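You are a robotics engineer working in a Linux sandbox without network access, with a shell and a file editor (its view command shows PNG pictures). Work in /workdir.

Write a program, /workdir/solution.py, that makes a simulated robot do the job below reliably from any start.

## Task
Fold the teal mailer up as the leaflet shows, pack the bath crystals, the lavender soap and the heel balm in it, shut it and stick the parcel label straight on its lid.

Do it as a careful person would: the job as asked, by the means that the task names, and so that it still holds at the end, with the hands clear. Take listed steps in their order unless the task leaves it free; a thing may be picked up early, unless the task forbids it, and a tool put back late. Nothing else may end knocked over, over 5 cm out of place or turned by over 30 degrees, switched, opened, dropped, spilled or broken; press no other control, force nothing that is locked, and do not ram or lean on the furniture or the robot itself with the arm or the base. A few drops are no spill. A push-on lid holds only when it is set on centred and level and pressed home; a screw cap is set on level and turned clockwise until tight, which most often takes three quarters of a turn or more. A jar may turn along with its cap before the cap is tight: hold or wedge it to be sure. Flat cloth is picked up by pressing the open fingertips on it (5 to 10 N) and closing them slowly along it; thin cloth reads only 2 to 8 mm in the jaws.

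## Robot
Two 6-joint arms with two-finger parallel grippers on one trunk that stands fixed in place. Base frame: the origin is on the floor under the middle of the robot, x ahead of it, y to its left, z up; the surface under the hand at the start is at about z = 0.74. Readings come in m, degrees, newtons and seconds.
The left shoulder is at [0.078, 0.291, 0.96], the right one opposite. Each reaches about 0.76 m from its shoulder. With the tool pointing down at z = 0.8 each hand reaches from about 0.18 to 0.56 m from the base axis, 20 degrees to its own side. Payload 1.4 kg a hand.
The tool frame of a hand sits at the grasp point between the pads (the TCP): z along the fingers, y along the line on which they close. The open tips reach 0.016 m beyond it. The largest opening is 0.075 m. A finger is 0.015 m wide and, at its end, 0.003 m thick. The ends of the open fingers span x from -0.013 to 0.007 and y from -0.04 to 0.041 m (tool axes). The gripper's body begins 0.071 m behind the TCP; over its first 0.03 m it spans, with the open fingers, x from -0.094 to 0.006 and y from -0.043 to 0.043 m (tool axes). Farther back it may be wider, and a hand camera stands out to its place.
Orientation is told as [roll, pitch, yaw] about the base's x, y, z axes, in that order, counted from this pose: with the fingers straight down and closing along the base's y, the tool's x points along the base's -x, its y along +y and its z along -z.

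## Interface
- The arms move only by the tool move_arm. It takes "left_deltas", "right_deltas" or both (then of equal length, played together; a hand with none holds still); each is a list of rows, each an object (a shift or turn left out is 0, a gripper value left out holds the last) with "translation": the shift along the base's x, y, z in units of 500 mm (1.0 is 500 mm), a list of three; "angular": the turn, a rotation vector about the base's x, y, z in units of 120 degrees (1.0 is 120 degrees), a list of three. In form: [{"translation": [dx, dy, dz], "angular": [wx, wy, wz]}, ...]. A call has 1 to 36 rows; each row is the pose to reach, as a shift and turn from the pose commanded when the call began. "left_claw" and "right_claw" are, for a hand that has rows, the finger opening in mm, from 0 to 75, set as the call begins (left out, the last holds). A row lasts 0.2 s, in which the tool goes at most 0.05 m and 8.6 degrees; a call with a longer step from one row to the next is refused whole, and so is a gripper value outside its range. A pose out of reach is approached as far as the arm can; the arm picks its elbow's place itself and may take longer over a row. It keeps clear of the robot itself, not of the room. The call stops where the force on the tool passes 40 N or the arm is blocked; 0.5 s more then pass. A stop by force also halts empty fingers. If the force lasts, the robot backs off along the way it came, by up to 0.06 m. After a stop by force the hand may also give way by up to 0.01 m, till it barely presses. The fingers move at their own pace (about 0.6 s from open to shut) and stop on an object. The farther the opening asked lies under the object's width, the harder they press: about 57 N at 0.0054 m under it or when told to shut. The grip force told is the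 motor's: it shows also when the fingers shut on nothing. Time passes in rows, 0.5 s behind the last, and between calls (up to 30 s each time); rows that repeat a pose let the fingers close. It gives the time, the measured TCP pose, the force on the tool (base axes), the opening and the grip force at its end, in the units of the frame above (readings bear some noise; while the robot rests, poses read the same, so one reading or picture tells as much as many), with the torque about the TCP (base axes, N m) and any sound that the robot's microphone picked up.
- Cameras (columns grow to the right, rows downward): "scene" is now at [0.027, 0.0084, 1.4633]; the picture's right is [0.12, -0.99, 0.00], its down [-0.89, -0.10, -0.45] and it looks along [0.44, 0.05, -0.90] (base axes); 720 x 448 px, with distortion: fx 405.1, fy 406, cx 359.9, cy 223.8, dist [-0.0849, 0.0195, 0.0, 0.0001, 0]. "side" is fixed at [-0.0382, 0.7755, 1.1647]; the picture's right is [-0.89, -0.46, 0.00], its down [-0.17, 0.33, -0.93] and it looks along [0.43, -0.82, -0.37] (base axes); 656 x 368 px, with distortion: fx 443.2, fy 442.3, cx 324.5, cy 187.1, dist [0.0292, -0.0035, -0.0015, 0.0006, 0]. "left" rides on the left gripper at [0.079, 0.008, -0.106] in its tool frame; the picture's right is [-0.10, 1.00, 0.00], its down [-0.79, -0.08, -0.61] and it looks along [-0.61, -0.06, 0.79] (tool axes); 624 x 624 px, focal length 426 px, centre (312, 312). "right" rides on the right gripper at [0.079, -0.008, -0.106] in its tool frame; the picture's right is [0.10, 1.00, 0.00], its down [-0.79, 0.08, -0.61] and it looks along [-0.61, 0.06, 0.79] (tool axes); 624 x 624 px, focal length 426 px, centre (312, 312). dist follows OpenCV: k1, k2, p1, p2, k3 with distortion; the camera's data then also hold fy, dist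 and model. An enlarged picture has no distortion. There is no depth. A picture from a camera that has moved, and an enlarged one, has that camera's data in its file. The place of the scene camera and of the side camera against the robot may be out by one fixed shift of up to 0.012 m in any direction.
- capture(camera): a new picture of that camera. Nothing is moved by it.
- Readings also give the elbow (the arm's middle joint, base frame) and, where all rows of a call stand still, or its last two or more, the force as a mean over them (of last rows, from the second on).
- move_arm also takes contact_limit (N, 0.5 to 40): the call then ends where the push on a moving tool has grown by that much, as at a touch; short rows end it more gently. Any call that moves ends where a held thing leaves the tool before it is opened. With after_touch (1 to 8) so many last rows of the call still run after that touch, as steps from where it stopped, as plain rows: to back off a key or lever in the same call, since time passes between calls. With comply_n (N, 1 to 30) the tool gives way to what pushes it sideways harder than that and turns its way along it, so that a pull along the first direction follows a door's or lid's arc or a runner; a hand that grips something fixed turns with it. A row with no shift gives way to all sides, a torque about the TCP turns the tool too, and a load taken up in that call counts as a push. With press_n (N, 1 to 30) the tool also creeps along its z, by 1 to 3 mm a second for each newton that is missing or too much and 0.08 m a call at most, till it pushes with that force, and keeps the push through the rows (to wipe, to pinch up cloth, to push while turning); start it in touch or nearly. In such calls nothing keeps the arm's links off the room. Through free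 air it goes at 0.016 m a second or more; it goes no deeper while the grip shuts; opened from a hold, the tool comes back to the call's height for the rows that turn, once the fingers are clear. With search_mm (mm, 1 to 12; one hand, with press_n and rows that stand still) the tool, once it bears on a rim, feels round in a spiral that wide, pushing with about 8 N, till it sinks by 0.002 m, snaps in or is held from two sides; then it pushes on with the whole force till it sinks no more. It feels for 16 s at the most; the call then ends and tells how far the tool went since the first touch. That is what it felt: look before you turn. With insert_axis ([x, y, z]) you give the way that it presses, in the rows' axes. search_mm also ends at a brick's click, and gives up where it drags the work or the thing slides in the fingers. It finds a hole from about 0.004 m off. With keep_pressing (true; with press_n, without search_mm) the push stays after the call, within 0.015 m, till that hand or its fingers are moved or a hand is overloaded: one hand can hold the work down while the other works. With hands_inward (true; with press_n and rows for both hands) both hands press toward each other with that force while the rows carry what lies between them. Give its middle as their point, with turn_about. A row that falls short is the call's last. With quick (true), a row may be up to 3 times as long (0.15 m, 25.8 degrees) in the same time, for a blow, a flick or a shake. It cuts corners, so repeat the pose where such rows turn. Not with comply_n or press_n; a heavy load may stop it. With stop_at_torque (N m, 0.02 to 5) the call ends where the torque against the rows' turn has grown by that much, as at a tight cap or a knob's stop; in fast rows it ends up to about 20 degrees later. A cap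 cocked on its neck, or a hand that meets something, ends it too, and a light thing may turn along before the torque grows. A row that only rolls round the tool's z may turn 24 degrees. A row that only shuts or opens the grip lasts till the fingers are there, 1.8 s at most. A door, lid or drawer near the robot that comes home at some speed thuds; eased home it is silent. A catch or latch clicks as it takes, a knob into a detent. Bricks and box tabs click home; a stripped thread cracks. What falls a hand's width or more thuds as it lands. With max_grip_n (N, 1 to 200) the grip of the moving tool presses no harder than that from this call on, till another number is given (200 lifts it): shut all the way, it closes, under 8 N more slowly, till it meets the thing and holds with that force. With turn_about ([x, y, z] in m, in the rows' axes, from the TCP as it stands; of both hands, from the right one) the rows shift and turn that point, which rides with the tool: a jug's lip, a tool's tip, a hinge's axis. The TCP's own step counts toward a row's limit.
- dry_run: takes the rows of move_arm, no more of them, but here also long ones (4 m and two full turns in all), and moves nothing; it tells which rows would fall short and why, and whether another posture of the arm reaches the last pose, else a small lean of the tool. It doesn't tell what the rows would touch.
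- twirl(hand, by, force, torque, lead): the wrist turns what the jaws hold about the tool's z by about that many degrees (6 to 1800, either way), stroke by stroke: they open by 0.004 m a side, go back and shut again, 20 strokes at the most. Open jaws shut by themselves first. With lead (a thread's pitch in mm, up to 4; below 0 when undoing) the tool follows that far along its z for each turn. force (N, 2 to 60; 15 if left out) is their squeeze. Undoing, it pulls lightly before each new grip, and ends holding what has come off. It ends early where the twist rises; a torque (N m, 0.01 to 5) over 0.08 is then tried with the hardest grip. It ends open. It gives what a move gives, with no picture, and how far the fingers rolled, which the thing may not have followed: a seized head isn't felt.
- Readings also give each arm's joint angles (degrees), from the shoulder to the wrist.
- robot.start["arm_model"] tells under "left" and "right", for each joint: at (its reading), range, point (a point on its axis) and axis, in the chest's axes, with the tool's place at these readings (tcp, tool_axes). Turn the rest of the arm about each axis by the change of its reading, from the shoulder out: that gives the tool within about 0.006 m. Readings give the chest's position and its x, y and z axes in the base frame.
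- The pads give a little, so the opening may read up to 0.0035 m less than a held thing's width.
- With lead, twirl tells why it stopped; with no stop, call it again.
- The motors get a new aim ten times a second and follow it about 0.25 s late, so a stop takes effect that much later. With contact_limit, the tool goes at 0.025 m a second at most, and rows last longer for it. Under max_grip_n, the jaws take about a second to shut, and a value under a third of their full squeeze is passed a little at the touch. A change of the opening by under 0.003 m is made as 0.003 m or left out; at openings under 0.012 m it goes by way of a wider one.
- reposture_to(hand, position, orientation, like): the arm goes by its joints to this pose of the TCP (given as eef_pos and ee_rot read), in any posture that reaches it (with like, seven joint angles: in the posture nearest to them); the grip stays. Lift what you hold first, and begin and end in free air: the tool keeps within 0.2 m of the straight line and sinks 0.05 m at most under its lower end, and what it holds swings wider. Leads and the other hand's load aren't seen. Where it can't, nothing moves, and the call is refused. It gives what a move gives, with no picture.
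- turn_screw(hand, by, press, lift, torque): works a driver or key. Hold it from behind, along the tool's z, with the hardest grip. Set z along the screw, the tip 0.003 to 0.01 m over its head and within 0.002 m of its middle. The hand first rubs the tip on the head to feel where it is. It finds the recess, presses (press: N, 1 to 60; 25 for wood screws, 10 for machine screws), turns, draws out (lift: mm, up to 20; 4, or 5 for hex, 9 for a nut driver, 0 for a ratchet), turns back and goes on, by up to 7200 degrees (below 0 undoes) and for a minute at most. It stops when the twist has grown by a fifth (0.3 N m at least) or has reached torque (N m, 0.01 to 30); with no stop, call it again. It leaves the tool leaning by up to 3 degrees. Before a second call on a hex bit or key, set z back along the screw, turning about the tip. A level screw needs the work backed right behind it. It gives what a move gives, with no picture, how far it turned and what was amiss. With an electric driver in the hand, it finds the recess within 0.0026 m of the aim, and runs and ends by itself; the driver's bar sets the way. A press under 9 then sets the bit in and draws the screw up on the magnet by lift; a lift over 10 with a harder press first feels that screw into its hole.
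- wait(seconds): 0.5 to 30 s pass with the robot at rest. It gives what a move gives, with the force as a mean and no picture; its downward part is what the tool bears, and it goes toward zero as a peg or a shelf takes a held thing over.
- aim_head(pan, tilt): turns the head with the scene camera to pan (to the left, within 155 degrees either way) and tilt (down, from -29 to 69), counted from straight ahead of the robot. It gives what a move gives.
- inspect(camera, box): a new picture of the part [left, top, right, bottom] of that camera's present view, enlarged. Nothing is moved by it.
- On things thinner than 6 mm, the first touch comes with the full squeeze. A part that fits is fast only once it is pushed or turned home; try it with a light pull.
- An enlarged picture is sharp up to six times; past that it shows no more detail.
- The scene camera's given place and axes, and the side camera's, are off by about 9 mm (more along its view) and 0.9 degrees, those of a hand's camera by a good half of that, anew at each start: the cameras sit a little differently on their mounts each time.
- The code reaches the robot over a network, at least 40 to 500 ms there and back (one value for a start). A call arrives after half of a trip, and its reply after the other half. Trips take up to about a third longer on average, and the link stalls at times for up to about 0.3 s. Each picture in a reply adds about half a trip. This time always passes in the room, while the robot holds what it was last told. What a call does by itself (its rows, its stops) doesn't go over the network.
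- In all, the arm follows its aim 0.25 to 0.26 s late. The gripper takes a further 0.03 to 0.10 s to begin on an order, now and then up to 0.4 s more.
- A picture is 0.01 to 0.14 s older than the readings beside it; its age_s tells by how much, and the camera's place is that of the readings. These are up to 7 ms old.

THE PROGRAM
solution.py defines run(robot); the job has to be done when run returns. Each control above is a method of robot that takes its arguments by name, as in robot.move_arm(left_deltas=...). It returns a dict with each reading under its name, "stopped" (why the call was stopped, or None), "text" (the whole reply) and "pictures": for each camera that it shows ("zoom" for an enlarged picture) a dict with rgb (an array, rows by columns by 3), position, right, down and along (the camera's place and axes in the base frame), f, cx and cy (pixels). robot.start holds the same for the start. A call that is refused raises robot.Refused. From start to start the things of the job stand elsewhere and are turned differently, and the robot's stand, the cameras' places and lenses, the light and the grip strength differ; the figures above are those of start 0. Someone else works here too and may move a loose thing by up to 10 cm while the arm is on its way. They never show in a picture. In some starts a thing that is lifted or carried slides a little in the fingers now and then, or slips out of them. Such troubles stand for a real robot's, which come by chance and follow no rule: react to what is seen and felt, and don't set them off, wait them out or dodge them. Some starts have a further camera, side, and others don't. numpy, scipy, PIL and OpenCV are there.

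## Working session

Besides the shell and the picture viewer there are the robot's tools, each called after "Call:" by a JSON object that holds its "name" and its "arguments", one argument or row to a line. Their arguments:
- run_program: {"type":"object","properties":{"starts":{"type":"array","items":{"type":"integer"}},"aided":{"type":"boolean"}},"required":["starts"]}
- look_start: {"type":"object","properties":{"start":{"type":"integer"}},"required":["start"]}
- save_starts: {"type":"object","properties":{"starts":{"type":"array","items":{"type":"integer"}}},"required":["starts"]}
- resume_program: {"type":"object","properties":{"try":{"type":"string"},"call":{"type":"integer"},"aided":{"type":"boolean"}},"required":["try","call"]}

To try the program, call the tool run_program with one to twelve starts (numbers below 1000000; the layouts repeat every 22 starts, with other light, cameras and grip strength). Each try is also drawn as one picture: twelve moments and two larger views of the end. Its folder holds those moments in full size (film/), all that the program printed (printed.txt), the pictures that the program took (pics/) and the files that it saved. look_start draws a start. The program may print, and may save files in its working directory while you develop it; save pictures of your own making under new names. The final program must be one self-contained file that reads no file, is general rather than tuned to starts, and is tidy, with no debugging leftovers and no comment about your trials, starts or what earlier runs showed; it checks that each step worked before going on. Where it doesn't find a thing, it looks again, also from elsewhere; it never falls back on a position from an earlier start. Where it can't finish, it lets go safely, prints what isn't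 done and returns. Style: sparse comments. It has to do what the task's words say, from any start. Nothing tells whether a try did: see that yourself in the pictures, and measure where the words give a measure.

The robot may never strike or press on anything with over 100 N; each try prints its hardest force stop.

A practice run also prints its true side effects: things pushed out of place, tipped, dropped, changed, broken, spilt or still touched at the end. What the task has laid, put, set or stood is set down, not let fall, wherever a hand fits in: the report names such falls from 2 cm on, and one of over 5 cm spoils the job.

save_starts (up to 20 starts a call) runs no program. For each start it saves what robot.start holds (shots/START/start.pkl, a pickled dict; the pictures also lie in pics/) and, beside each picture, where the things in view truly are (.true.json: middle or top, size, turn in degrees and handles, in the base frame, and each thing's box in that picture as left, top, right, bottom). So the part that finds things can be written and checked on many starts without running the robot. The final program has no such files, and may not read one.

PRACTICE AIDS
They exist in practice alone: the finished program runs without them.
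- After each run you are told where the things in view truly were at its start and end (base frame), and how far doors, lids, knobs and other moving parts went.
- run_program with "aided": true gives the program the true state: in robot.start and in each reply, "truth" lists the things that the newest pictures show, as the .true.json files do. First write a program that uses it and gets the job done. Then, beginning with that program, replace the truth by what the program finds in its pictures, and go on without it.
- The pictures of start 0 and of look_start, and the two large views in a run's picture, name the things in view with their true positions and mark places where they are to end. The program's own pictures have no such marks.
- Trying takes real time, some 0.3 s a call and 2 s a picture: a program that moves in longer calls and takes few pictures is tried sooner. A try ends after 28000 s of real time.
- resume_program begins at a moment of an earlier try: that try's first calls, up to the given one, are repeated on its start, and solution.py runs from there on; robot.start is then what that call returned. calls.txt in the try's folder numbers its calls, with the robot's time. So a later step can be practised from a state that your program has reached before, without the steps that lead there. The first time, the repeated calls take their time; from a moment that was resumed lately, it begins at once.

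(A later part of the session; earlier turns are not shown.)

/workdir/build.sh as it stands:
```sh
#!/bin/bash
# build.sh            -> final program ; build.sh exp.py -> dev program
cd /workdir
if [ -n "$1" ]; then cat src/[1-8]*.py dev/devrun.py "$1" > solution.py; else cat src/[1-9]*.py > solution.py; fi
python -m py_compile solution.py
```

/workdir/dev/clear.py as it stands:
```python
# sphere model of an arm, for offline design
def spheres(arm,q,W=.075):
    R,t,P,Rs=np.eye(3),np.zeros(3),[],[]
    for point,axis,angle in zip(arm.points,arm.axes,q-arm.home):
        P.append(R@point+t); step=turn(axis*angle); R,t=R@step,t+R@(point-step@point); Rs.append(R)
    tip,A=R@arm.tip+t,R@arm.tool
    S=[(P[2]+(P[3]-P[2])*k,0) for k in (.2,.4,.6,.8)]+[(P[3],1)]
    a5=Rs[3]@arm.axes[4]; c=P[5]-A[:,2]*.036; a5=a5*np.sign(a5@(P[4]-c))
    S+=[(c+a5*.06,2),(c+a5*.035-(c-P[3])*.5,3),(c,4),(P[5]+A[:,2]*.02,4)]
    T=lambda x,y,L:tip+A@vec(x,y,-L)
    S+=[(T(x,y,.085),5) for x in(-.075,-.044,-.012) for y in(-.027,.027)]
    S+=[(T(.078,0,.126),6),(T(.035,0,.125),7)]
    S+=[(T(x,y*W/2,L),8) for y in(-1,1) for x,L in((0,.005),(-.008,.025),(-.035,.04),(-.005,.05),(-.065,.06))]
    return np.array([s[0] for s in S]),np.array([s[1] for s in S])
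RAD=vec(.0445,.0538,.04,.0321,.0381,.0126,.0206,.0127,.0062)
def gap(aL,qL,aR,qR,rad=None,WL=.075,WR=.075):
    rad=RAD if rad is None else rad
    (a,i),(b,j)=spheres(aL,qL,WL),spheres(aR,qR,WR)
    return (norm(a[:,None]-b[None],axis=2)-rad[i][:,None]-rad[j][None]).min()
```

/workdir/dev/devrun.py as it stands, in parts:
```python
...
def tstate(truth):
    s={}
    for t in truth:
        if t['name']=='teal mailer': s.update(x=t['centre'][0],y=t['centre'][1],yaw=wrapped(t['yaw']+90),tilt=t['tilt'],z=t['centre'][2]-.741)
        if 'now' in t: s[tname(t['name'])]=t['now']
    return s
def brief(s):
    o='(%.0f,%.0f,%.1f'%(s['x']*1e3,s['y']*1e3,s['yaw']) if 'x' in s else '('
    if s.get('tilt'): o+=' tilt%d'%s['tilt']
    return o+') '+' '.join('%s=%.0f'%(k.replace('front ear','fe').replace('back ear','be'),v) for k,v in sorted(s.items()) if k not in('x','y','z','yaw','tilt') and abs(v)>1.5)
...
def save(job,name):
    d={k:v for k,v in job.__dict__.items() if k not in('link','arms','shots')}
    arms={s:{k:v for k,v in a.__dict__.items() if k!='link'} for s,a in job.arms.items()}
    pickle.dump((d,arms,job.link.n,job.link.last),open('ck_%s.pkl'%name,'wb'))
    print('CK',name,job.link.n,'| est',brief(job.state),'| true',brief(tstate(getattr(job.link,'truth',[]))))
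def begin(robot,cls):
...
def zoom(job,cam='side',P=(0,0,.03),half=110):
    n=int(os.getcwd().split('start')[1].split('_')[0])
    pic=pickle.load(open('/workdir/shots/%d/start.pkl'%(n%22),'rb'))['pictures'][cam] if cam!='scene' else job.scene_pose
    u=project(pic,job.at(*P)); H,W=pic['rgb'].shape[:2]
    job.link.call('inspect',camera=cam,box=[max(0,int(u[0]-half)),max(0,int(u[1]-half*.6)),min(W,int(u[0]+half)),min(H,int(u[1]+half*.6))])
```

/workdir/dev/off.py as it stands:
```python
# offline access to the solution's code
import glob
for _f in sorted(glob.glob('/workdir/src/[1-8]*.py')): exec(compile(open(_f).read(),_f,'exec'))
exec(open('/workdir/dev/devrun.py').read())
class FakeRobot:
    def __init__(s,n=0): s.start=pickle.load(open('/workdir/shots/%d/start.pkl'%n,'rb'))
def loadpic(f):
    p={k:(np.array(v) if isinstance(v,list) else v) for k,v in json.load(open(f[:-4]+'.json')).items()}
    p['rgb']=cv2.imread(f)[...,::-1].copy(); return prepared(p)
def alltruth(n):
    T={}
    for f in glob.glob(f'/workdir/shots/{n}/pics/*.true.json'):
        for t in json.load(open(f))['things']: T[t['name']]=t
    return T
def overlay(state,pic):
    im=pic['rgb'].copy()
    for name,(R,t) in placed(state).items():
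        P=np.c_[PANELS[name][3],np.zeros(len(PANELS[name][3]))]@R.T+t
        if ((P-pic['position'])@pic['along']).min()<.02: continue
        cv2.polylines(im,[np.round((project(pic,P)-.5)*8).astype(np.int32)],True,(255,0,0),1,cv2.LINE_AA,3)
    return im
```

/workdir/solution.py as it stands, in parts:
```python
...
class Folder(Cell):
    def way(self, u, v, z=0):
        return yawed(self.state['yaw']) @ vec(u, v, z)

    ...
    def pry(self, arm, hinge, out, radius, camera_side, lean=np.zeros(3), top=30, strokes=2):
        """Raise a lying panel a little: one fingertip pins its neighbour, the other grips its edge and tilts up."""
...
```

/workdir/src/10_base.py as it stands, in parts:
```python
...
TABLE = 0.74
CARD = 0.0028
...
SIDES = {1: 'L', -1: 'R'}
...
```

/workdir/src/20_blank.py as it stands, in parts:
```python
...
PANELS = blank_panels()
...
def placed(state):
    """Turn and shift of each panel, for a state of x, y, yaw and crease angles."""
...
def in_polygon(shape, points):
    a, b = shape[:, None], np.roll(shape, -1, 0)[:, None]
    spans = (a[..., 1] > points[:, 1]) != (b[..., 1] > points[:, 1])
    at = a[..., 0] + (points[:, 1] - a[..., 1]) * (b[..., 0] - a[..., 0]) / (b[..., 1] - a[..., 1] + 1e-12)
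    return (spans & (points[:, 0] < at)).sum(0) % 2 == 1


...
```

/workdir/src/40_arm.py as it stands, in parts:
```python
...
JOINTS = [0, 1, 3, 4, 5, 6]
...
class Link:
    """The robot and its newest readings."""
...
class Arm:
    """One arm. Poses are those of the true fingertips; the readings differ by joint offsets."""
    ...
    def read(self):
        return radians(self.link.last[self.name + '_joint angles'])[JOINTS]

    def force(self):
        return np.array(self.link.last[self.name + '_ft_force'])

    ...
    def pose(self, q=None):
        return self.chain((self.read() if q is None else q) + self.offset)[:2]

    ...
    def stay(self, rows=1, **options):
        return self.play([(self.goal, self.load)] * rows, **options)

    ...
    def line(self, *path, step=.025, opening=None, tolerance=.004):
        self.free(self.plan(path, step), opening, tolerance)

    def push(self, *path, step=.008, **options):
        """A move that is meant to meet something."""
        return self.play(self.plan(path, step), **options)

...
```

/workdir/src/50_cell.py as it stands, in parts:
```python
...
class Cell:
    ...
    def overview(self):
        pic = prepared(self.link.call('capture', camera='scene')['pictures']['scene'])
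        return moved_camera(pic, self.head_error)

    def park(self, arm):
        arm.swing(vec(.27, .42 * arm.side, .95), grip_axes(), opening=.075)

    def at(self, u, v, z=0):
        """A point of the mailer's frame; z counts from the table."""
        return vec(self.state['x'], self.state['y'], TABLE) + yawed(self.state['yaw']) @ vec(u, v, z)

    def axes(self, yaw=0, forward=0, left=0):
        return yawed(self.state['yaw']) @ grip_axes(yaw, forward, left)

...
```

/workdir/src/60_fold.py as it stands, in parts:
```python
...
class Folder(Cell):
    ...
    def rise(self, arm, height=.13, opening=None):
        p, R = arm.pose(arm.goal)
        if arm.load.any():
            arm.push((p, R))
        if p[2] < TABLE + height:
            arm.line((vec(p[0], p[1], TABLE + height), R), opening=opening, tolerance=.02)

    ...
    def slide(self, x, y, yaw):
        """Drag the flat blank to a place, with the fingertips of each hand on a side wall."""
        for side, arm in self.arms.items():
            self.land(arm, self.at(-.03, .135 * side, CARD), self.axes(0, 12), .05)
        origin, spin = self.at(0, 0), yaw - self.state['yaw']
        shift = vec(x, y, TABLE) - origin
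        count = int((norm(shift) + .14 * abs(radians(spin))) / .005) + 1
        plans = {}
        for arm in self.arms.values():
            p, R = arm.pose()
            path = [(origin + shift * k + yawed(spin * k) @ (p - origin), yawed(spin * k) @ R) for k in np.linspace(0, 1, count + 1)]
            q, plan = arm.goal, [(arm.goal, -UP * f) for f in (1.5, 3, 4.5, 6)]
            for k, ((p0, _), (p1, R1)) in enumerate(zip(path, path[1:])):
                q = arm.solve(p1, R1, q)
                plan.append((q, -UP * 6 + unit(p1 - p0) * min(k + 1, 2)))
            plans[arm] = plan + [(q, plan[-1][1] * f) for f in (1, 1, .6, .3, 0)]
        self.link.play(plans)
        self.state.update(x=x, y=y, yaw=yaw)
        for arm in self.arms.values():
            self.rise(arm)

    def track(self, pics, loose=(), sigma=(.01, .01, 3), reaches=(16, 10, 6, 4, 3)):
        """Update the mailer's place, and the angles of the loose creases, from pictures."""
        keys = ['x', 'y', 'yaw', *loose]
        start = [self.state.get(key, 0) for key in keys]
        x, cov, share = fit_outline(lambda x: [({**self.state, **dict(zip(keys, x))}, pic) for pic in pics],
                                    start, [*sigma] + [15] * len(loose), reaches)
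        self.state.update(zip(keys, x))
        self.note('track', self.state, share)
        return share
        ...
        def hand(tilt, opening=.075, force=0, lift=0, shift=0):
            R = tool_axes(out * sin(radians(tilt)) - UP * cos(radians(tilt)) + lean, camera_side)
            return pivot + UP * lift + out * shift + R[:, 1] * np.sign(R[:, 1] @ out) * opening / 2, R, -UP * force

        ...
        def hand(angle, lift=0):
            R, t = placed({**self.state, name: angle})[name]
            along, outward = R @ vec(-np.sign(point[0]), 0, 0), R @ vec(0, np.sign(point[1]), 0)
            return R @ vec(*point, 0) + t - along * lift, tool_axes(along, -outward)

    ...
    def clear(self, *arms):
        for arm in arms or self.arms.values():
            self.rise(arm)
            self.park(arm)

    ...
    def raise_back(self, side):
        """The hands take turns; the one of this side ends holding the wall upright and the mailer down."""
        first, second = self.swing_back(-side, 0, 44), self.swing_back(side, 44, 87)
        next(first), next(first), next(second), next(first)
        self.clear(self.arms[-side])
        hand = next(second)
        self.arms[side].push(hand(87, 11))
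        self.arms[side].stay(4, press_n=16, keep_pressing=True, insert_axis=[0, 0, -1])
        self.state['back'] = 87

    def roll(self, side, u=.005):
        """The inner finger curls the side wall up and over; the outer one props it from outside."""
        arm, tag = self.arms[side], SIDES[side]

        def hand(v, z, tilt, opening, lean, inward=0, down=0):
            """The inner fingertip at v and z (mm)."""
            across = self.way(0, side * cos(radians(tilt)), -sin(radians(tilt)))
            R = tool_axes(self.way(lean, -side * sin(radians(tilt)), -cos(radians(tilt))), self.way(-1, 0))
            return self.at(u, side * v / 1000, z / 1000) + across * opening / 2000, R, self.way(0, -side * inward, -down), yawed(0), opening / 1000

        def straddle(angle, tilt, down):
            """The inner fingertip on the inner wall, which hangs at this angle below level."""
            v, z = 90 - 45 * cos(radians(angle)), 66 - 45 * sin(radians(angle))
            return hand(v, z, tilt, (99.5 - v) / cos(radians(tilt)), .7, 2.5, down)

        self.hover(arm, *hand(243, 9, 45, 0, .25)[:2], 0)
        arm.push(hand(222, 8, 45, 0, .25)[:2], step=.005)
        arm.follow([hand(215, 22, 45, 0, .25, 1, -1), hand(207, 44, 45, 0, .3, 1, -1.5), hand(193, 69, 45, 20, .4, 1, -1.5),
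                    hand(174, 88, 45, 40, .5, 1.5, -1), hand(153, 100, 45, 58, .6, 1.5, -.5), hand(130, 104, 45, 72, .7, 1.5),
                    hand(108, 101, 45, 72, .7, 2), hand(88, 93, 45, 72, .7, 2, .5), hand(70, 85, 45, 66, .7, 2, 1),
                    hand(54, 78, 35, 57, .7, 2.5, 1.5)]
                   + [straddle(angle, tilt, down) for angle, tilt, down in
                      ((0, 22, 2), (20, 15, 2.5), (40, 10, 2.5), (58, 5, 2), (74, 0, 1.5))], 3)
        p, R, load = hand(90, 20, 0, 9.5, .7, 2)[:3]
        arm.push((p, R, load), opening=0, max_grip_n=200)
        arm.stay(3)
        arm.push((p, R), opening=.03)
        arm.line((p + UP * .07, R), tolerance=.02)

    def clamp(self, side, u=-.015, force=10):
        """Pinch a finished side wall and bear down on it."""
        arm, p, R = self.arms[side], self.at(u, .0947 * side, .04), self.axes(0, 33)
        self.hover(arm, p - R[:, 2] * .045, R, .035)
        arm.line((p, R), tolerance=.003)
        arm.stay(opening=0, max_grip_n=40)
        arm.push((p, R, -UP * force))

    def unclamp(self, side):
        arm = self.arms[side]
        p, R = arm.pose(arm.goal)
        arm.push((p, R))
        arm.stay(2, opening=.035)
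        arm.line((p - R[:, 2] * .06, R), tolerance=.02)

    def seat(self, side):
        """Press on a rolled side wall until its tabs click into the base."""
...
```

```bash
cd /workdir; cat > dev/e.py <<'E'
RESUME='052_start0/ck_pressed.pkl'
def run(robot):
    job=begin(robot,Folder); L,R=job.arms[1],job.arms[-1]
    job.state.update({'outerL':90,'topL':80,'innerL':100,'back':90,'front':89})
    job.track([job.overview()])
    job.pry(R,job.at(0,-.168),job.way(0,-1),.0605,job.way(-1,0),job.way(.25,0))
    job.clear(R)
    job.track([job.overview()],['innerR'])
    save(job,'pried')
    job.verbose=True
    job.clamp(1)
    job.roll(-1)
    print('holder',L.force())
    job.unclamp(1)
    job.verbose=False
    job.clear()
    job.state.update({'outerR':90,'topR':78,'innerR':102})
    job.track([job.overview()])
    job.verbose=True
    job.seat(-1)
    job.verbose=False
    job.clear()
    job.track([job.overview()])
    save(job,'walls')
E
./build.sh dev/e.py
```

```text
(no output)
```

Call:
{"name": "resume_program", "arguments": {
  "try": "052_start0",
  "call": 329,
  "aided": true
}}

```text
start 0: the program crashed; ended at 885 s after 18 calls; force stops 0; side effects: none; picture: runs/053_start0/film.png
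truly, at the start (base frame, m): teal mailer middle [0.345, 0.034, 0.741], turned -94.0 degrees; bath crystals middle [0.48, 0.276, 0.748], turned -140.0 degrees; teal mailer inside top [0.349, 0.034, 0.743], turned -94.0 degrees; lavender soap middle [0.407, 0.4, 0.748], turned 60.0 degrees; heel balm middle [0.299, -0.25, 0.748], turned -10.0 degrees; parcel label middle [0.506, -0.308, 0.815], turned -117.0 degrees; teal mailer right front ear middle [0.249, -0.081, 0.741], turned to -0.0 degrees (shut 90.0, open 0.0); teal mailer right outer wall middle [0.338, -0.096, 0.741], turned to -0.0 degrees (shut 90.0, open 0.0); teal mailer right wall top middle [0.335, -0.13, 0.741], turned to 0.0 degrees (shut 90.0, open 0.0); teal mailer front wall middle [0.255, 0.04, 0.741], turned to 0.0 degrees (shut 90.0, open 0.0); teal mailer left front ear middle [0.264, 0.161, 0.741], turned to -0.0 degrees (shut 90.0, open 0.0); teal mailer left outer wall middle [0.353, 0.164, 0.741], turned to -0.0 degrees (shut 90.0, open 0.0); teal mailer right inner wall middle [0.333, -0.165, 0.741], turned to 0.0 degrees (shut 90.0, open 0.0); teal mailer left wall top middle [0.356, 0.199, 0.741], turned to 0.0 degrees (shut 90.0, open 0.0); teal mailer left inner wall middle [0.358, 0.233, 0.741], turned to 0.0 degrees (shut 90.0, open 0.0); teal mailer right back ear middle [0.427, -0.092, 0.741], turned to 0.0 degrees (shut 90.0, open 0.0)
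truly, at the end (base frame, m): teal mailer middle [0.332, 0.02, 0.741], turned -73.0 degrees; bath crystals middle [0.48, 0.276, 0.748], turned -140.0 degrees; teal mailer inside top [0.336, 0.022, 0.743], turned -73.0 degrees; lavender soap middle [0.407, 0.4, 0.748], turned 60.0 degrees; heel balm middle [0.299, -0.25, 0.748], turned -10.0 degrees; parcel label middle [0.506, -0.308, 0.815], turned -117.0 degrees; teal mailer left wall top middle [0.304, 0.111, 0.805], turned to 80.1 degrees (shut 90.0, open 0.0); teal mailer left front ear middle [0.272, 0.101, 0.772], turned to 89.5 degrees (shut 90.0, open 0.0); teal mailer left inner wall middle [0.305, 0.108, 0.775], turned to 99.2 degrees (shut 90.0, open 0.0); teal mailer left outer wall middle [0.303, 0.115, 0.773], turned to 89.6 degrees (shut 90.0, open 0.0); teal mailer left lid wing middle [0.361, 0.145, 0.862], turned to 0.6 degrees (shut 90.0, open 0.0); teal mailer front wall middle [0.275, 0.003, 0.773], turned to 88.6 degrees (shut 90.0, open 0.0); teal mailer lid middle [0.393, 0.04, 0.862], turned to 0.1 degrees (shut 90.0, open 0.0); teal mailer back wall middle [0.39, 0.038, 0.773], turned to 87.3 degrees (shut 90.0, open 0.0); teal mailer tuck flap middle [0.398, 0.041, 0.947], turned to -1.2 degrees (shut 90.0, open 0.0); teal mailer right front ear middle [0.328, -0.081, 0.772], turned to 87.1 degrees (shut 90.0, open 0.0)
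truly, parts that move: teal mailer right front ear turns from 90 (shut) to 0 (open) degrees: -0 at the start, -0 to 91.3 on the way, 87.1 at the end; teal mailer right outer wall turns from 90 (shut) to 0 (open) degrees: -0 at the start, -4.7 to 0.1 on the way, 0.1 at the end; teal mailer right wall top turns from 90 (shut) to 0 (open) degrees: 0 at the start, -1.5 to 2 on the way, -0.9 at the end; teal mailer front wall turns from 90 (shut) to 0 (open) degrees: 0 at the start, 0 to 88.6 on the way, 88.6 at the end; teal mailer left front ear turns from 90 (shut) to 0 (open) degrees: -0 at the start, -0 to 89.6 on the way, 89.5 at the end; teal mailer left outer wall turns from 90 (shut) to 0 (open) degrees: -0 at the start, -0 to 89.9 on the way, 89.6 at the end; teal mailer right inner wall turns from 90 (shut) to 0 (open) degrees: 0 at the start, 0 to 26.8 on the way, 6.5 at the end; teal mailer left wall top turns from 90 (shut) to 0 (open) degrees: 0 at the start, 0 to 80.1 on the way, 80.1 at the end
track (363,18,4.4) back=90 beL=90 beR=90 front=89 feL=91 feR=91 innerL=100 outerL=90 topL=80 0.932
track (340,26,14.0) back=90 beL=90 beR=90 front=89 feL=91 feR=91 innerL=100 innerR=13 outerL=90 topL=80 0.457
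CK pried 344 | est (340,26,14.0) back=90 beL=90 beR=90 front=89 feL=91 feR=91 innerL=100 innerR=13 outerL=90 topL=80 | true (332,20,17.0) feL=90 feR=87 innerL=99 innerR=6 outerL=90 topL=80
345 l -40,95,130 at -35,93,130 F-0,-0,0 w34.8  (332,20,17.0) back=87 front=89 feL=90 feR=87 innerL=99 outerL=90 topL=80
346 l -40,95,78 at -40,93,75 F0,-1,0 w34.8  (332,20,17.0) back=87 front=89 feL=90 feR=87 innerL=99 outerL=90 topL=80
347 l -15,95,40 at -38,93,69 F-0,1,1 w34.8  (332,20,17.0) back=87 front=89 feL=90 feR=87 innerL=99 outerL=90 topL=80 left hand out of reach, approached as far as the arm can: row 1 (row 1: the arm would meet the robot's body; short by 0.015 m and 1.0 degrees)
Traceback (most recent call last):
  File "solution.py", line 878, in run
    job.clamp(1)
    ~~~~~~~~~^^^
  File "solution.py", line 790, in clamp
    arm.line((p, R), tolerance=.003)
    ~~~~~~~~^^^^^^^^^^^^^^^^^^^^^^^^
  File "solution.py", line 434, in line
    self.free(self.plan(path, step), opening, tolerance)
    ~~~~~~~~~^^^^^^^^^^^^^^^^^^^^^^^^^^^^^^^^^^^^^^^^^^^
  File "solution.py", line 430, in free
    raise Trouble(f'the {self.name} arm was stopped: {stop}')
<run_path>.Trouble: the left arm was stopped: out of reach
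```

```bash
cd /workdir; cat > dev/e.py <<'E'
RESUME='052_start0/ck_pressed.pkl'
def run(robot):
    job=begin(robot,Folder); L,R=job.arms[1],job.arms[-1]
    job.state.update({'outerL':90,'topL':80,'innerL':100,'back':90,'front':89,'x':.363,'y':.018,'yaw':4.4})
    job.verbose=True
    job.pry(R,job.at(0,-.168),job.way(0,-1),.0605,job.way(-1,0),job.way(.25,0))
E
sed -i 's/^def brief(s):/ONLY=None\ndef brief(s):/; s/if k not in(.x.,.y.,.z.,.yaw.,.tilt.) and abs(v)>1.5)/if k not in("x","y","z","yaw","tilt") and abs(v)>1.5 and (ONLY is None or k in ONLY))/' dev/devrun.py
sed -i "1a ONLY=['innerR','topR','outerR']" dev/e.py
./build.sh dev/e.py
```

```text
(no output)
```

Call:
{"name": "resume_program", "arguments": {
  "try": "052_start0",
  "call": 329,
  "aided": true
}}

```text
start 0: the program ran to its end; ended at 874 s after 11 calls; force stops 0; side effects: none; picture: runs/054_start0/film.png
truly, at the start (base frame, m): teal mailer middle [0.345, 0.034, 0.741], turned -94.0 degrees; bath crystals middle [0.48, 0.276, 0.748], turned -140.0 degrees; teal mailer inside top [0.349, 0.034, 0.743], turned -94.0 degrees; lavender soap middle [0.407, 0.4, 0.748], turned 60.0 degrees; heel balm middle [0.299, -0.25, 0.748], turned -10.0 degrees; parcel label middle [0.506, -0.308, 0.815], turned -117.0 degrees; teal mailer right front ear middle [0.249, -0.081, 0.741], turned to -0.0 degrees (shut 90.0, open 0.0); teal mailer right outer wall middle [0.338, -0.096, 0.741], turned to -0.0 degrees (shut 90.0, open 0.0); teal mailer right wall top middle [0.335, -0.13, 0.741], turned to 0.0 degrees (shut 90.0, open 0.0); teal mailer front wall middle [0.255, 0.04, 0.741], turned to 0.0 degrees (shut 90.0, open 0.0); teal mailer left front ear middle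 [0.264, 0.161, 0.741], turned to -0.0 degrees (shut 90.0, open 0.0); teal mailer left outer wall middle [0.353, 0.164, 0.741], turned to -0.0 degrees (shut 90.0, open 0.0); teal mailer right inner wall middle [0.333, -0.165, 0.741], turned to 0.0 degrees (shut 90.0, open 0.0); teal mailer left wall top middle [0.356, 0.199, 0.741], turned to 0.0 degrees (shut 90.0, open 0.0); teal mailer left inner wall middle [0.358, 0.233, 0.741], turned to 0.0 degrees (shut 90.0, open 0.0); teal mailer right back ear middle [0.427, -0.092, 0.741], turned to 0.0 degrees (shut 90.0, open 0.0)
truly, at the end (base frame, m): teal mailer middle [0.335, 0.022, 0.742], turned -72.0 degrees; bath crystals middle [0.48, 0.276, 0.748], turned -140.0 degrees; teal mailer inside top [0.339, 0.023, 0.743], turned -72.0 degrees; lavender soap middle [0.407, 0.4, 0.748], turned 60.0 degrees; heel balm middle [0.299, -0.25, 0.748], turned -10.0 degrees; parcel label middle [0.506, -0.308, 0.815], turned -117.0 degrees; teal mailer right inner wall middle [0.397, -0.167, 0.746], turned to 8.2 degrees (shut 90.0, open 0.0); teal mailer right wall top middle [0.387, -0.134, 0.742], turned to 0.4 degrees (shut 90.0, open 0.0); teal mailer right outer wall middle [0.376, -0.101, 0.741], turned to -0.0 degrees (shut 90.0, open 0.0); teal mailer right front ear middle [0.334, -0.08, 0.772], turned to 87.1 degrees (shut 90.0, open 0.0); teal mailer right back ear middle [0.397, -0.055, 0.773], turned to 94.7 degrees (shut 90.0, open 0.0); teal mailer right lid wing middle [0.429, -0.063, 0.863], turned to 1.5 degrees (shut 90.0, open 0.0); teal mailer front wall middle [0.279, 0.004, 0.773], turned to 88.6 degrees (shut 90.0, open 0.0); label feeder middle [0.536, -0.324, 0.777], turned -117.0 degrees;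 teal mailer back wall middle [0.393, 0.041, 0.773], turned to 87.9 degrees (shut 90.0, open 0.0); teal mailer lid middle [0.395, 0.042, 0.862], turned to 0.2 degrees (shut 90.0, open 0.0)
truly, parts that move: teal mailer right front ear turns from 90 (shut) to 0 (open) degrees: -0 at the start, -0 to 87.1 on the way, 87.1 at the end; teal mailer right outer wall turns from 90 (shut) to 0 (open) degrees: -0 at the start, -4.5 to 0.1 on the way, -0 at the end; teal mailer right wall top turns from 90 (shut) to 0 (open) degrees: 0 at the start, -1.5 to 4.6 on the way, 0.4 at the end; teal mailer front wall turns from 90 (shut) to 0 (open) degrees: 0 at the start, 0 to 88.6 on the way, 88.6 at the end; teal mailer left front ear turns from 90 (shut) to 0 (open) degrees: -0 at the start, -0 to 89.5 on the way, 89.5 at the end; teal mailer left outer wall turns from 90 (shut) to 0 (open) degrees: -0 at the start, -0 to 89.6 on the way, 89.6 at the end; teal mailer right inner wall turns from 90 (shut) to 0 (open) degrees: 0 at the start, 0 to 25 on the way, 8.2 at the end; teal mailer left wall top turns from 90 (shut) to 0 (open) degrees: 0 at the start, 0 to 80.1 on the way, 80.1 at the end
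330 r -0,-198,130 at 0,-200,129 F-2,-1,0 w74.8  (364,17,4.0) 
331 r -0,-198,13 at 0,-196,12 F0,0,1 w74.8  (364,19,5.0) 
332 r -0,-198,2 at -4,-198,-0 F-0,-1,22 w74.8  (364,20,5.0) 
333 r -0,-194,18 at 7,-170,10 F1,0,0 w44.0 stopped in row 21 (right hand) (353,36,12.0 tilt1) innerR=2 outerR=-4 the right forearm leant on something, up to 21 N
334 r -0,-198,31 at -2,-199,30 F2,-0,-0 w74.8  (344,25,13.0) innerR=3 the right forearm leant on something, up to 8 N
335 r -0,-198,2 at -4,-198,-0 F-1,-3,24 w74.8  (344,25,13.0) 
336 r -0,-194,18 at 3,-176,13 F-3,-1,18 w60.7  (342,36,15.0) innerR=23 the right forearm leant on something, up to 15 N
337 r -0,-198,31 at -3,-199,28 F0,1,0 w74.8  (338,22,15.0) innerR=5 the right forearm leant on something, up to 15 N
338 r -0,-198,2 at -7,-199,-1 F-1,-4,25 w74.4  (338,22,15.0) innerR=5
339 r -0,-194,18 at 0,-188,17 F1,-2,6 w58.3 stopped in row 22 (right hand) (339,26,17.0) innerR=25 topR=5 the right forearm leant on something, up to 19 N stops so far: 1
340 r -0,-198,31 at -3,-197,27 F0,0,-1 w74.8  (335,22,18.0) innerR=8 the right forearm leant on something, up to 13 N stops so far: 1
```

View /workdir/runs/053_start0/film.png

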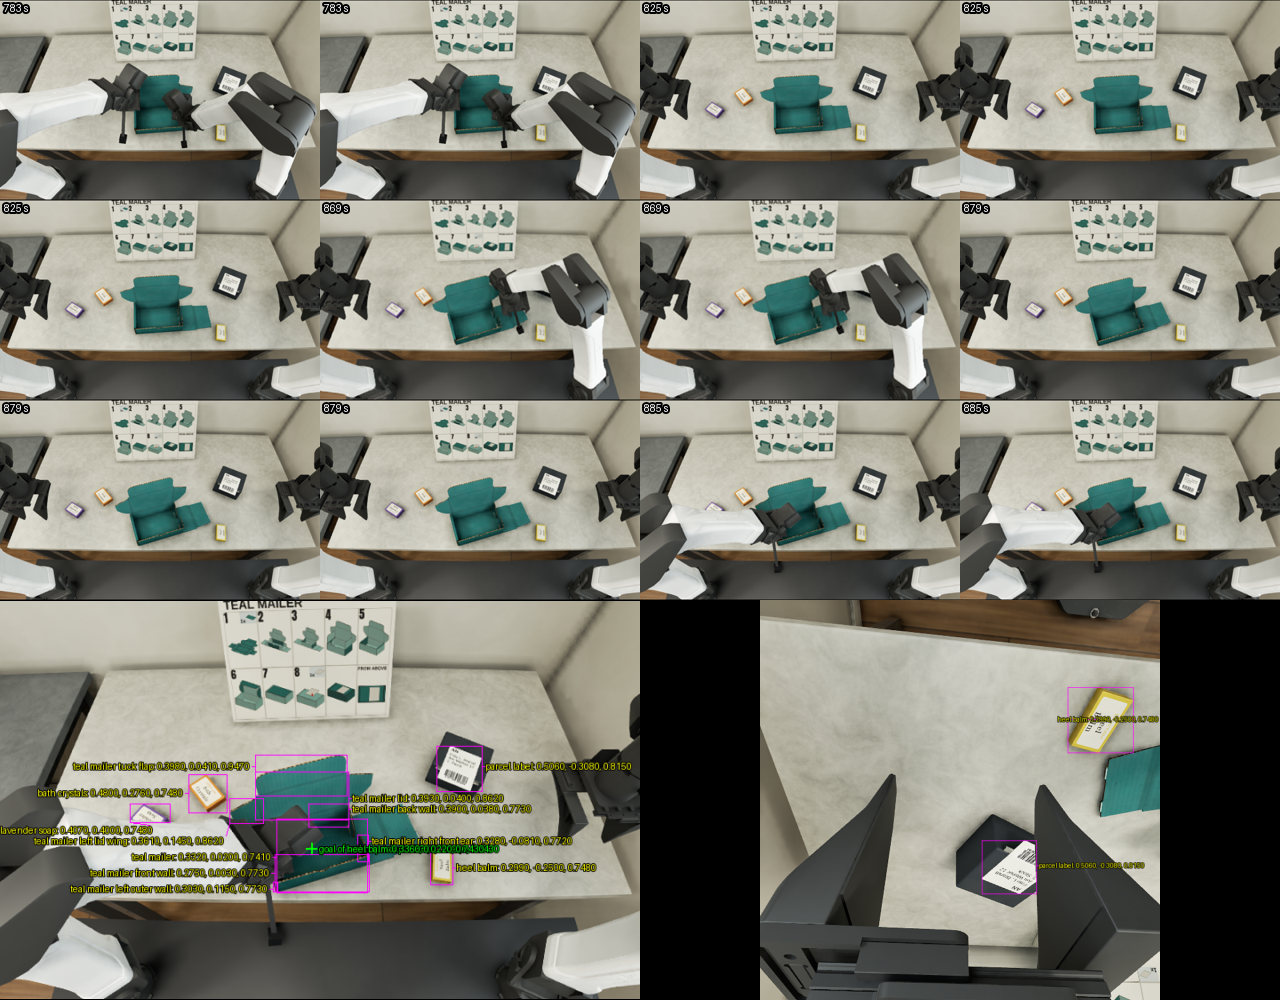

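```bash
cd /workdir
cat > dev/kin.py <<'E'
# offline kinematic replay: reach, arm-arm gap, table and card clearance
exec(open('/workdir/dev/off.py').read()); exec(open('/workdir/dev/clear.py').read())
LOG={}
def hand_cloud(W):
    P=[];T=[]
    for L in (25,33,42,52,62,72,80):
        xb=np.interp(L,(0,20,40,57,62,80),(-7,-24,-45,-70,-95,-95)); t=np.interp(L,(0,20,33,72),(2,5,8,24))
        for s in(-1,1):
            for x in np.linspace(xb,7,4):
                for y in (W*500,min(W*500+t,max(43,W*500+12))): P.append((x,s*y,-L)); T.append('finger')
    for L in(80,100,117):
        for x in np.linspace(-94,6,5):
            for y in np.linspace(-43,43,4): P.append((x,y,-L)); T.append('body')
    for x in(60,95):
        for y in(-22,22):
            for L in(111,141): P.append((x,y,-L)); T.append('cam')
    return np.array(P)/1000,np.array(T)
def panel_dist(frame,shape,P):
    R,t=frame; Q=(P-t)@R; a,b=shape,np.roll(shape,-1,0); d=b-a
    k=np.clip(((Q[:,None,:2]-a)*d).sum(2)/(d*d).sum(1),0,1)
    e=norm(Q[:,None,:2]-a-k[...,None]*d,axis=2).min(1)
    e=np.where(in_polygon(shape,Q[:,:2]),0,e)
    return np.hypot(e,Q[:,2])-CARD/2
def card_gaps(a,state,q=None):
    q=a.goal if q is None else q
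    p,R=a.pose(q); C,T=hand_cloud(a.W); C=C@R.T+p
    S,i=spheres(a,q,a.W); m=i<5; P=np.r_[C,S[m]]; rad=np.r_[np.zeros(len(C)),RAD[i[m]]]; T=np.r_[T,['wrist']*m.sum()]
    out={}
    for name,fr in placed(state).items():
        d=panel_dist(fr,PANELS[name][3],P)-rad
        for part in('finger','body','cam','wrist'): out[a.name[0]+part+'/'+name]=d[T==part].min()
    out[a.name[0]+'body/table']=(P[T!='finger',2]-rad[T!='finger']).min()-TABLE
    return out
def _play(self,plans,**o):
    n=len(next(iter(plans.values()))); stop=None; job=self.job
    for a in job.arms.values():
        if a.name+'_claw' in o: a.W=o[a.name+'_claw']/1e3
    if 'contact_limit' in o: n=max(1,n-3); stop='touch'
    LOG['calls']=LOG.get('calls',0)+(n+35)//36
    for k in range(n):
        for a,plan in plans.items():
            a.goal,a.load=plan[k]; a.aim=a.goal
            if 'near' in LOG:
                if job.check:
                    for key,d in card_gaps(a,job.state).items(): LOG['near'][key]=min(LOG['near'].get(key,1),d)
                if job.watch: job.watch(a,*a.pose())
        if 'near' in LOG:
            L,R=job.arms[1],job.arms[-1]; LOG['rows']+=1
            LOG['gap']=min(LOG['gap'],gap(L,L.goal,R,R.goal,WL=L.W,WR=R.W))
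    return stop
Link.play=_play
Arm.read=lambda s:s.goal if hasattr(s,'goal') else radians(s.link.last[s.name+'_joint angles'])[JOINTS]
Arm.width=lambda s:s.W+.02
Arm.settle=lambda s,*a:None
Link.call=lambda s,name,**k:s.last
def fake(cls,x=.39,y=0,yaw=0,check=True,**angles):
    LOG.clear()
    job=cls(FakeRobot()); job.link.job=job; job.state=dict(x=x,y=y,yaw=yaw,**angles); job.watch=None; job.check=check
    job.track=lambda *a,**k:1; job.overview=lambda:None
    for a in job.arms.values(): a.W=.075
    for a in job.arms.values(): job.park(a)
    return job
def step(name,f,lim=.012,skip=()):
    LOG.update(gap=1,rows=0,calls=0,near={})
    try: f(); e=''
    except Trouble as err: e='!! '+str(err)
    near=' '.join('%s=%.0f'%(k,v*1e3) for k,v in sorted(LOG['near'].items(),key=lambda kv:kv[1]) if v<lim and not any(s in k for s in skip))
    print('%-9s gap %3.0f rows %d calls %d %s | %s'%(name,LOG['gap']*1e3,LOG['rows'],LOG['calls'],e,near))
EARS={'front':89,'back':90,'front earL':90,'front earR':90,'back earL':92,'back earR':92}
WALL=lambda t:{'outer'+t:90,'top'+t:80,'inner'+t:100}
BOX={**EARS,**WALL('L'),**WALL('R')}
E
cat > dev/t.py <<'E'
exec(open('/workdir/dev/kin.py').read())
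for x,y in((.364,.017),(.41,-.03)):
  job=fake(Folder,x,y,0,**EARS,**WALL('L')); L,R=job.arms[1],job.arms[-1]; print(x,y)
  step('pry',lambda:job.pry(R,job.at(0,-.168),job.way(0,-1),.0605,job.way(-1,0),job.way(.25,0)))
  step('clear',job.clear)
  step('clamp',lambda:job.clamp(1))
  step('roll',lambda:job.roll(-1))
  job.state.update(WALL('R'))
  step('unclamp',lambda:job.unclamp(1))
  step('clear',lambda:job.clear())
  step('seat',lambda:job.seat(-1))
  step('clear',lambda:job.clear())
E
python dev/t.py
```

```text
0.364 0.017
pry       gap 401 rows 133 calls 8  | rwrist/tuck=-31 rwrist/lid=-30 rwrist/wingR=-23 rbody/wingR=2 rbody/lid=3
clear     gap 478 rows 15 calls 3  | 
clamp     gap 382 rows 25 calls 5  | lfinger/front earL=-1 lfinger/topL=-0 lfinger/outerL=1 lfinger/innerL=1
roll      gap  34 rows 68 calls 22  | rfinger/front earR=-1 rfinger/back earR=3 rfinger/wingR=10 rfinger/lid=10 rfinger/tuck=10
unclamp   gap  43 rows 12 calls 3  | lfinger/front earL=-1 lfinger/topL=-0 lfinger/outerL=1 lfinger/innerL=1
clear     gap  46 rows 30 calls 4  | rfinger/tuck=2
seat      gap 356 rows 48 calls 8  | 
clear     gap 356 rows 18 calls 3  | rfinger/tuck=1
0.41 -0.03
pry       gap 459 rows 132 calls 8  | rwrist/tuck=-35 rwrist/lid=-34 rwrist/wingR=-24 rbody/wingR=2 rbody/lid=3
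clear     gap 522 rows 14 calls 3  | 
clamp     gap 358 rows 28 calls 5  | lfinger/front earL=-1 lfinger/topL=-0 lfinger/outerL=1 lfinger/innerL=1
roll      gap  43 rows 67 calls 22  | rfinger/front earR=-1 rfinger/back earR=3 rfinger/wingR=10 rfinger/lid=10 rfinger/tuck=10
unclamp   gap  53 rows 12 calls 3  | lfinger/front earL=-1 lfinger/topL=-0 lfinger/outerL=1 lfinger/innerL=1
clear     gap  56 rows 32 calls 4  | rfinger/tuck=4
seat      gap 411 rows 48 calls 8  | 
clear     gap 411 rows 18 calls 3  | <string>:20: RuntimeWarning: invalid value encountered in divide
```

```bash
cd /workdir; python - <<'E'
s=open('/workdir/src/60_fold.py').read()
s=s.replace('''        self.arms[side].push(hand(87, 11))
        self.arms[side].stay(4, press_n=16, keep_pressing=True, insert_axis=[0, 0, -1])
''','''        self.arms[side].push(hand(87, 11))
''')
s=s.replace('''    def unclamp(self, side):
        arm = self.arms[side]
        p, R = arm.pose(arm.goal)
        arm.push((p, R))
        arm.stay(2, opening=.035)
        arm.line((p - R[:, 2] * .06, R), tolerance=.02)
''','''    def let_go(self, arm, opening=.035, back=.06):
        p, R = arm.pose(arm.goal)
        arm.push((p, R))
        arm.stay(2, opening=opening)
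        arm.line((p - R[:, 2] * back, R), tolerance=.02)
''')
s=s.replace('''            self.rise(arm)
            self.park(arm)
''','''            self.rise(arm)
            p, R = arm.pose(arm.goal)
            if self.state.get('back', 0) > 30 and (p - self.at(0, 0)) @ self.way(0, arm.side) < .19:
                arm.line((self.aside(arm, p), R), tolerance=.03)
            self.park(arm)

    def aside(self, arm, p):
        u = min((p - self.at(0, 0)) @ self.way(1, 0), -.02)
        return self.at(u, .2 * arm.side, p[2] - TABLE)
''')
open('/workdir/src/60_fold.py','w').write(s)
E
cat > dev/e.py <<'E'
RESUME='045_start0/ck_br.pkl'
ONLY=['innerR','topR','outerR','innerL','topL','outerL','back']
def run(robot):
    job=begin(robot,Folder); L,R=job.arms[1],job.arms[-1]
    for side in (1,-1):
        job.pry(job.arms[side],job.at(0,.168*side),job.way(0,side),.0605,job.way(-1,0),job.way(.25,0))
        job.clear(job.arms[side])
        job.track([job.overview()],['inner'+SIDES[side]])
    save(job,'pried')
    job.raise_back(-1)
    job.roll(1)
    print('holder',R.force(),brief(tstate(job.link.truth)))
    job.clear(L)
    job.state.update({'outerL':90,'topL':78,'innerL':102,'back':90,'front':89})
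    job.verbose=True
    job.seat(1)
    job.let_go(R,.02,.05)
    job.verbose=False
    job.clear()
    job.track([job.overview()])
    save(job,'left')
    job.verbose=True
    job.clamp(1)
    job.verbose=False
    job.roll(-1)
    print('holder',L.force(),brief(tstate(job.link.truth)))
    job.verbose=True
    job.let_go(L)
    job.verbose=False
    job.clear()
    job.state.update({'outerR':90,'topR':78,'innerR':102})
    job.track([job.overview()])
    job.verbose=True
    job.seat(-1)
    job.verbose=False
    job.clear()
    job.track([job.overview()])
    save(job,'walls')
E
./build.sh dev/e.py
```

```text
(no output)
```

Call:
{"name": "resume_program", "arguments": {
  "try": "045_start0",
  "call": 254,
  "aided": true
}}

```text
start 0: the program crashed; ended at 865 s after 85 calls; force stops 0; side effects: gift box front is still touched; picture: runs/055_start0/film.png
truly, at the start (base frame, m): teal mailer middle [0.345, 0.034, 0.741], turned -94.0 degrees; bath crystals middle [0.48, 0.276, 0.748], turned -140.0 degrees; teal mailer inside top [0.349, 0.034, 0.743], turned -94.0 degrees; lavender soap middle [0.407, 0.4, 0.748], turned 60.0 degrees; heel balm middle [0.299, -0.25, 0.748], turned -10.0 degrees; parcel label middle [0.506, -0.308, 0.815], turned -117.0 degrees; teal mailer right front ear middle [0.249, -0.081, 0.741], turned to -0.0 degrees (shut 90.0, open 0.0); teal mailer right outer wall middle [0.338, -0.096, 0.741], turned to -0.0 degrees (shut 90.0, open 0.0); teal mailer right wall top middle [0.335, -0.13, 0.741], turned to 0.0 degrees (shut 90.0, open 0.0); teal mailer front wall middle [0.255, 0.04, 0.741], turned to 0.0 degrees (shut 90.0, open 0.0); teal mailer left front ear middle [0.264, 0.161, 0.741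], turned to -0.0 degrees (shut 90.0, open 0.0); teal mailer left outer wall middle [0.353, 0.164, 0.741], turned to -0.0 degrees (shut 90.0, open 0.0); teal mailer right inner wall middle [0.333, -0.165, 0.741], turned to 0.0 degrees (shut 90.0, open 0.0); teal mailer left wall top middle [0.356, 0.199, 0.741], turned to 0.0 degrees (shut 90.0, open 0.0); teal mailer left inner wall middle [0.358, 0.233, 0.741], turned to 0.0 degrees (shut 90.0, open 0.0); teal mailer right back ear middle [0.427, -0.092, 0.741], turned to 0.0 degrees (shut 90.0, open 0.0)
truly, at the end (base frame, m): teal mailer middle [0.374, 0.018, 0.78], turned -88.0 degrees; bath crystals middle [0.48, 0.276, 0.748], turned -140.0 degrees; teal mailer inside top [0.378, 0.018, 0.779], turned -88.0 degrees; lavender soap middle [0.407, 0.4, 0.748], turned 60.0 degrees; heel balm middle [0.299, -0.25, 0.748], turned -10.0 degrees; parcel label middle [0.506, -0.308, 0.815], turned -117.0 degrees; teal mailer left front ear middle [0.364, 0.114, 0.83], turned to 87.4 degrees (shut 90.0, open 0.0); teal mailer left outer wall middle [0.386, 0.138, 0.798], turned to 49.3 degrees (shut 90.0, open 0.0); teal mailer left wall top middle [0.403, 0.158, 0.819], turned to 46.6 degrees (shut 90.0, open 0.0); teal mailer left inner wall middle [0.414, 0.13, 0.831], turned to 60.9 degrees (shut 90.0, open 0.0); teal mailer front wall middle [0.345, 0.017, 0.845], turned to 81.7 degrees (shut 90.0, open 0.0); teal mailer left back ear middle [0.446, 0.115, 0.768], turned to 89.6 degrees (shut 90.0, open 0.0); teal mailer back wall middle [0.45, 0.02, 0.742], turned to 40.5 degrees (shut 90.0, open 0.0); teal mailer right front ear middle [0.37, -0.076, 0.83], turned to 91.2 degrees (shut 90.0, open 0.0); teal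 mailer left lid wing middle [0.536, 0.133, 0.742], turned to 0.6 degrees (shut 90.0, open 0.0); teal mailer right outer wall middle [0.378, -0.112, 0.78], turned to 0.4 degrees (shut 90.0, open 0.0)
truly, parts that move: teal mailer right front ear turns from 90 (shut) to 0 (open) degrees: -0 at the start, -0 to 91.4 on the way, 91.2 at the end; teal mailer right outer wall turns from 90 (shut) to 0 (open) degrees: -0 at the start, -0.1 to 0.4 on the way, 0.4 at the end; teal mailer right wall top turns from 90 (shut) to 0 (open) degrees: 0 at the start, 0 to 5.7 on the way, 0.7 at the end; teal mailer front wall turns from 90 (shut) to 0 (open) degrees: 0 at the start, 0 to 84.4 on the way, 81.7 at the end; teal mailer left front ear turns from 90 (shut) to 0 (open) degrees: -0 at the start, -0 to 91.5 on the way, 87.4 at the end; teal mailer left outer wall turns from 90 (shut) to 0 (open) degrees: -0 at the start, -0.1 to 90.5 on the way, 49.3 at the end; teal mailer right inner wall turns from 90 (shut) to 0 (open) degrees: 0 at the start, 0 to 38.3 on the way, 13.8 at the end; teal mailer left wall top turns from 90 (shut) to 0 (open) degrees: 0 at the start, 0 to 91.7 on the way, 46.6 at the end
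=12 | true (360,21,1.0) innerL=15 innerR=14
holder [-2.8 -0.8 13.9] (357,16,3.0) innerL=109 outerL=90 topL=70
319 l -5,94,130 at -4,95,129 F1,-1,0 w0.0  (357,16,3.0) back=87 innerL=64 innerR=14 topL=48
320 l -5,94,81 at -5,94,83 F-0,-0,1 w0.0  (357,16,3.0) innerL=64 outerL=51 topL=48
321 l -5,94,66 at -5,94,66 F1,-0,1 w0.0  (357,16,3.0) innerL=66 outerL=51 topL=51
322 l -5,94,66 at -7,93,64 F1,1,8 w0.0  (357,16,3.0) innerL=67 outerL=50 topL=51
323 l -5,94,66 at -8,94,62 F1,-1,13 w0.0  (357,16,3.0) innerL=67 outerL=50 topL=51
324 l -5,94,66 at -10,95,62 F1,0,16 w0.0  (357,16,3.0) innerL=68 outerL=50 topL=51
325 l -5,94,66 at -5,95,65 F0,-1,0 w0.0  (357,16,3.0) innerL=68 outerL=50 topL=51
326 l -5,94,130 at -4,93,132 F-1,1,-1 w0.0  (357,16,3.0) back=87 innerL=64 innerR=14 topL=50
327 r 22,-95,37 at 24,-99,41 F-2,-0,2 w2.0  (357,17,3.0) back=87 innerL=64 innerR=14 topL=49
328 r 22,-95,37 at 23,-98,41 F-0,1,0 w20.0  (359,17,3.0 tilt17) innerL=61 innerR=14 outerL=49 topL=47
329 r -12,-95,74 at -9,-95,75 F1,0,0 w20.0  (359,17,3.0 tilt19) innerL=61 innerR=14 outerL=49 topL=47
track (354,23,3.8) back=90 innerL=102 innerR=12 outerL=90 topL=78 0.097
CK left 336 | est (354,23,3.8) back=90 innerL=102 innerR=12 outerL=90 topL=78 | true (370,18,3.0 tilt41) innerL=61 innerR=14 outerL=49 topL=47
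337 l -40,95,130 at -40,96,129 F1,-1,0 w35.0  (370,18,3.0 tilt41) back=41 innerL=61 outerL=49 topL=47
338 l -40,95,78 at -41,96,77 F0,0,1 w35.0  (370,18,3.0 tilt41) back=41 innerL=61 outerL=49 topL=47
339 l -15,95,40 at -31,97,63 F0,-1,1 w35.0  (374,18,2.0 tilt40) back=40 innerL=61 outerL=49 topL=47 left hand out of reach, approached as far as the arm can: row 1 (row 1: the arm would meet the robot's body; short by 0.006 m and 0.0 degrees)
Traceback (most recent call last):
  File "solution.py", line 896, in run
    job.clamp(1)
    ~~~~~~~~~^^^
  File "solution.py", line 796, in clamp
    arm.line((p, R), tolerance=.003)
    ~~~~~~~~^^^^^^^^^^^^^^^^^^^^^^^^
  File "solution.py", line 434, in line
    self.free(self.plan(path, step), opening, tolerance)
    ~~~~~~~~~^^^^^^^^^^^^^^^^^^^^^^^^^^^^^^^^^^^^^^^^^^^
  File "solution.py", line 430, in free
    raise Trouble(f'the {self.name} arm was stopped: {stop}')
<run_path>.Trouble: the left arm was stopped: out of reach
```

```bash
cd /workdir
python - <<'E'
s=open('/workdir/src/60_fold.py').read()
a=s.index("        p, R, load = hand(90, 20, 0, 9.5, .7, 2)[:3]")
b=s.index("    def clamp(")
s=s[:a]+"\n"+s[b:]
open('/workdir/src/60_fold.py','w').write(s)
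E
cat > dev/e.py <<'E'
RESUME='055_start0/ck_pried.pkl'
ONLY=['topL','outerL','innerL','front']
def run(robot):
    job=begin(robot,Folder); L,R=job.arms[1],job.arms[-1]
    job.raise_back(-1)
    save(job,'up')
    job.roll(1)
    save(job,'straddle')
    job.verbose=True
    A=job.axes(0,45)
    P=lambda z,v=.092:job.at(.018,v,z)
    L.push((P(.022),A,job.way(0,-2,-1.5)),opening=.018)
    L.push((P(.016),A,job.way(0,-2,-3)))
    L.push((P(.012),A,job.way(0,-2,-5)))
    L.push((P(.008),A,job.way(0,-2,-8)))
    L.push((P(.008),A,job.way(0,-2,-11)))
    zoom(job,'side',(0,.09,.05),70)
    L.push((P(.008,.0947),A,job.way(0,-2,-11)),opening=0,max_grip_n=200)
    L.stay(3)
    job.let_go(L,.03)
E
./build.sh dev/e.py; grep CK runs/055_start0/printed.txt
```

```text
CK pried 276 | est (359,22,1.6) innerL=12 innerR=12 | true (360,21,1.0) innerL=15 innerR=14
CK left 336 | est (354,23,3.8) back=90 innerL=102 innerR=12 outerL=90 topL=78 | true (370,18,3.0 tilt41) innerL=61 innerR=14 outerL=49 topL=47
```

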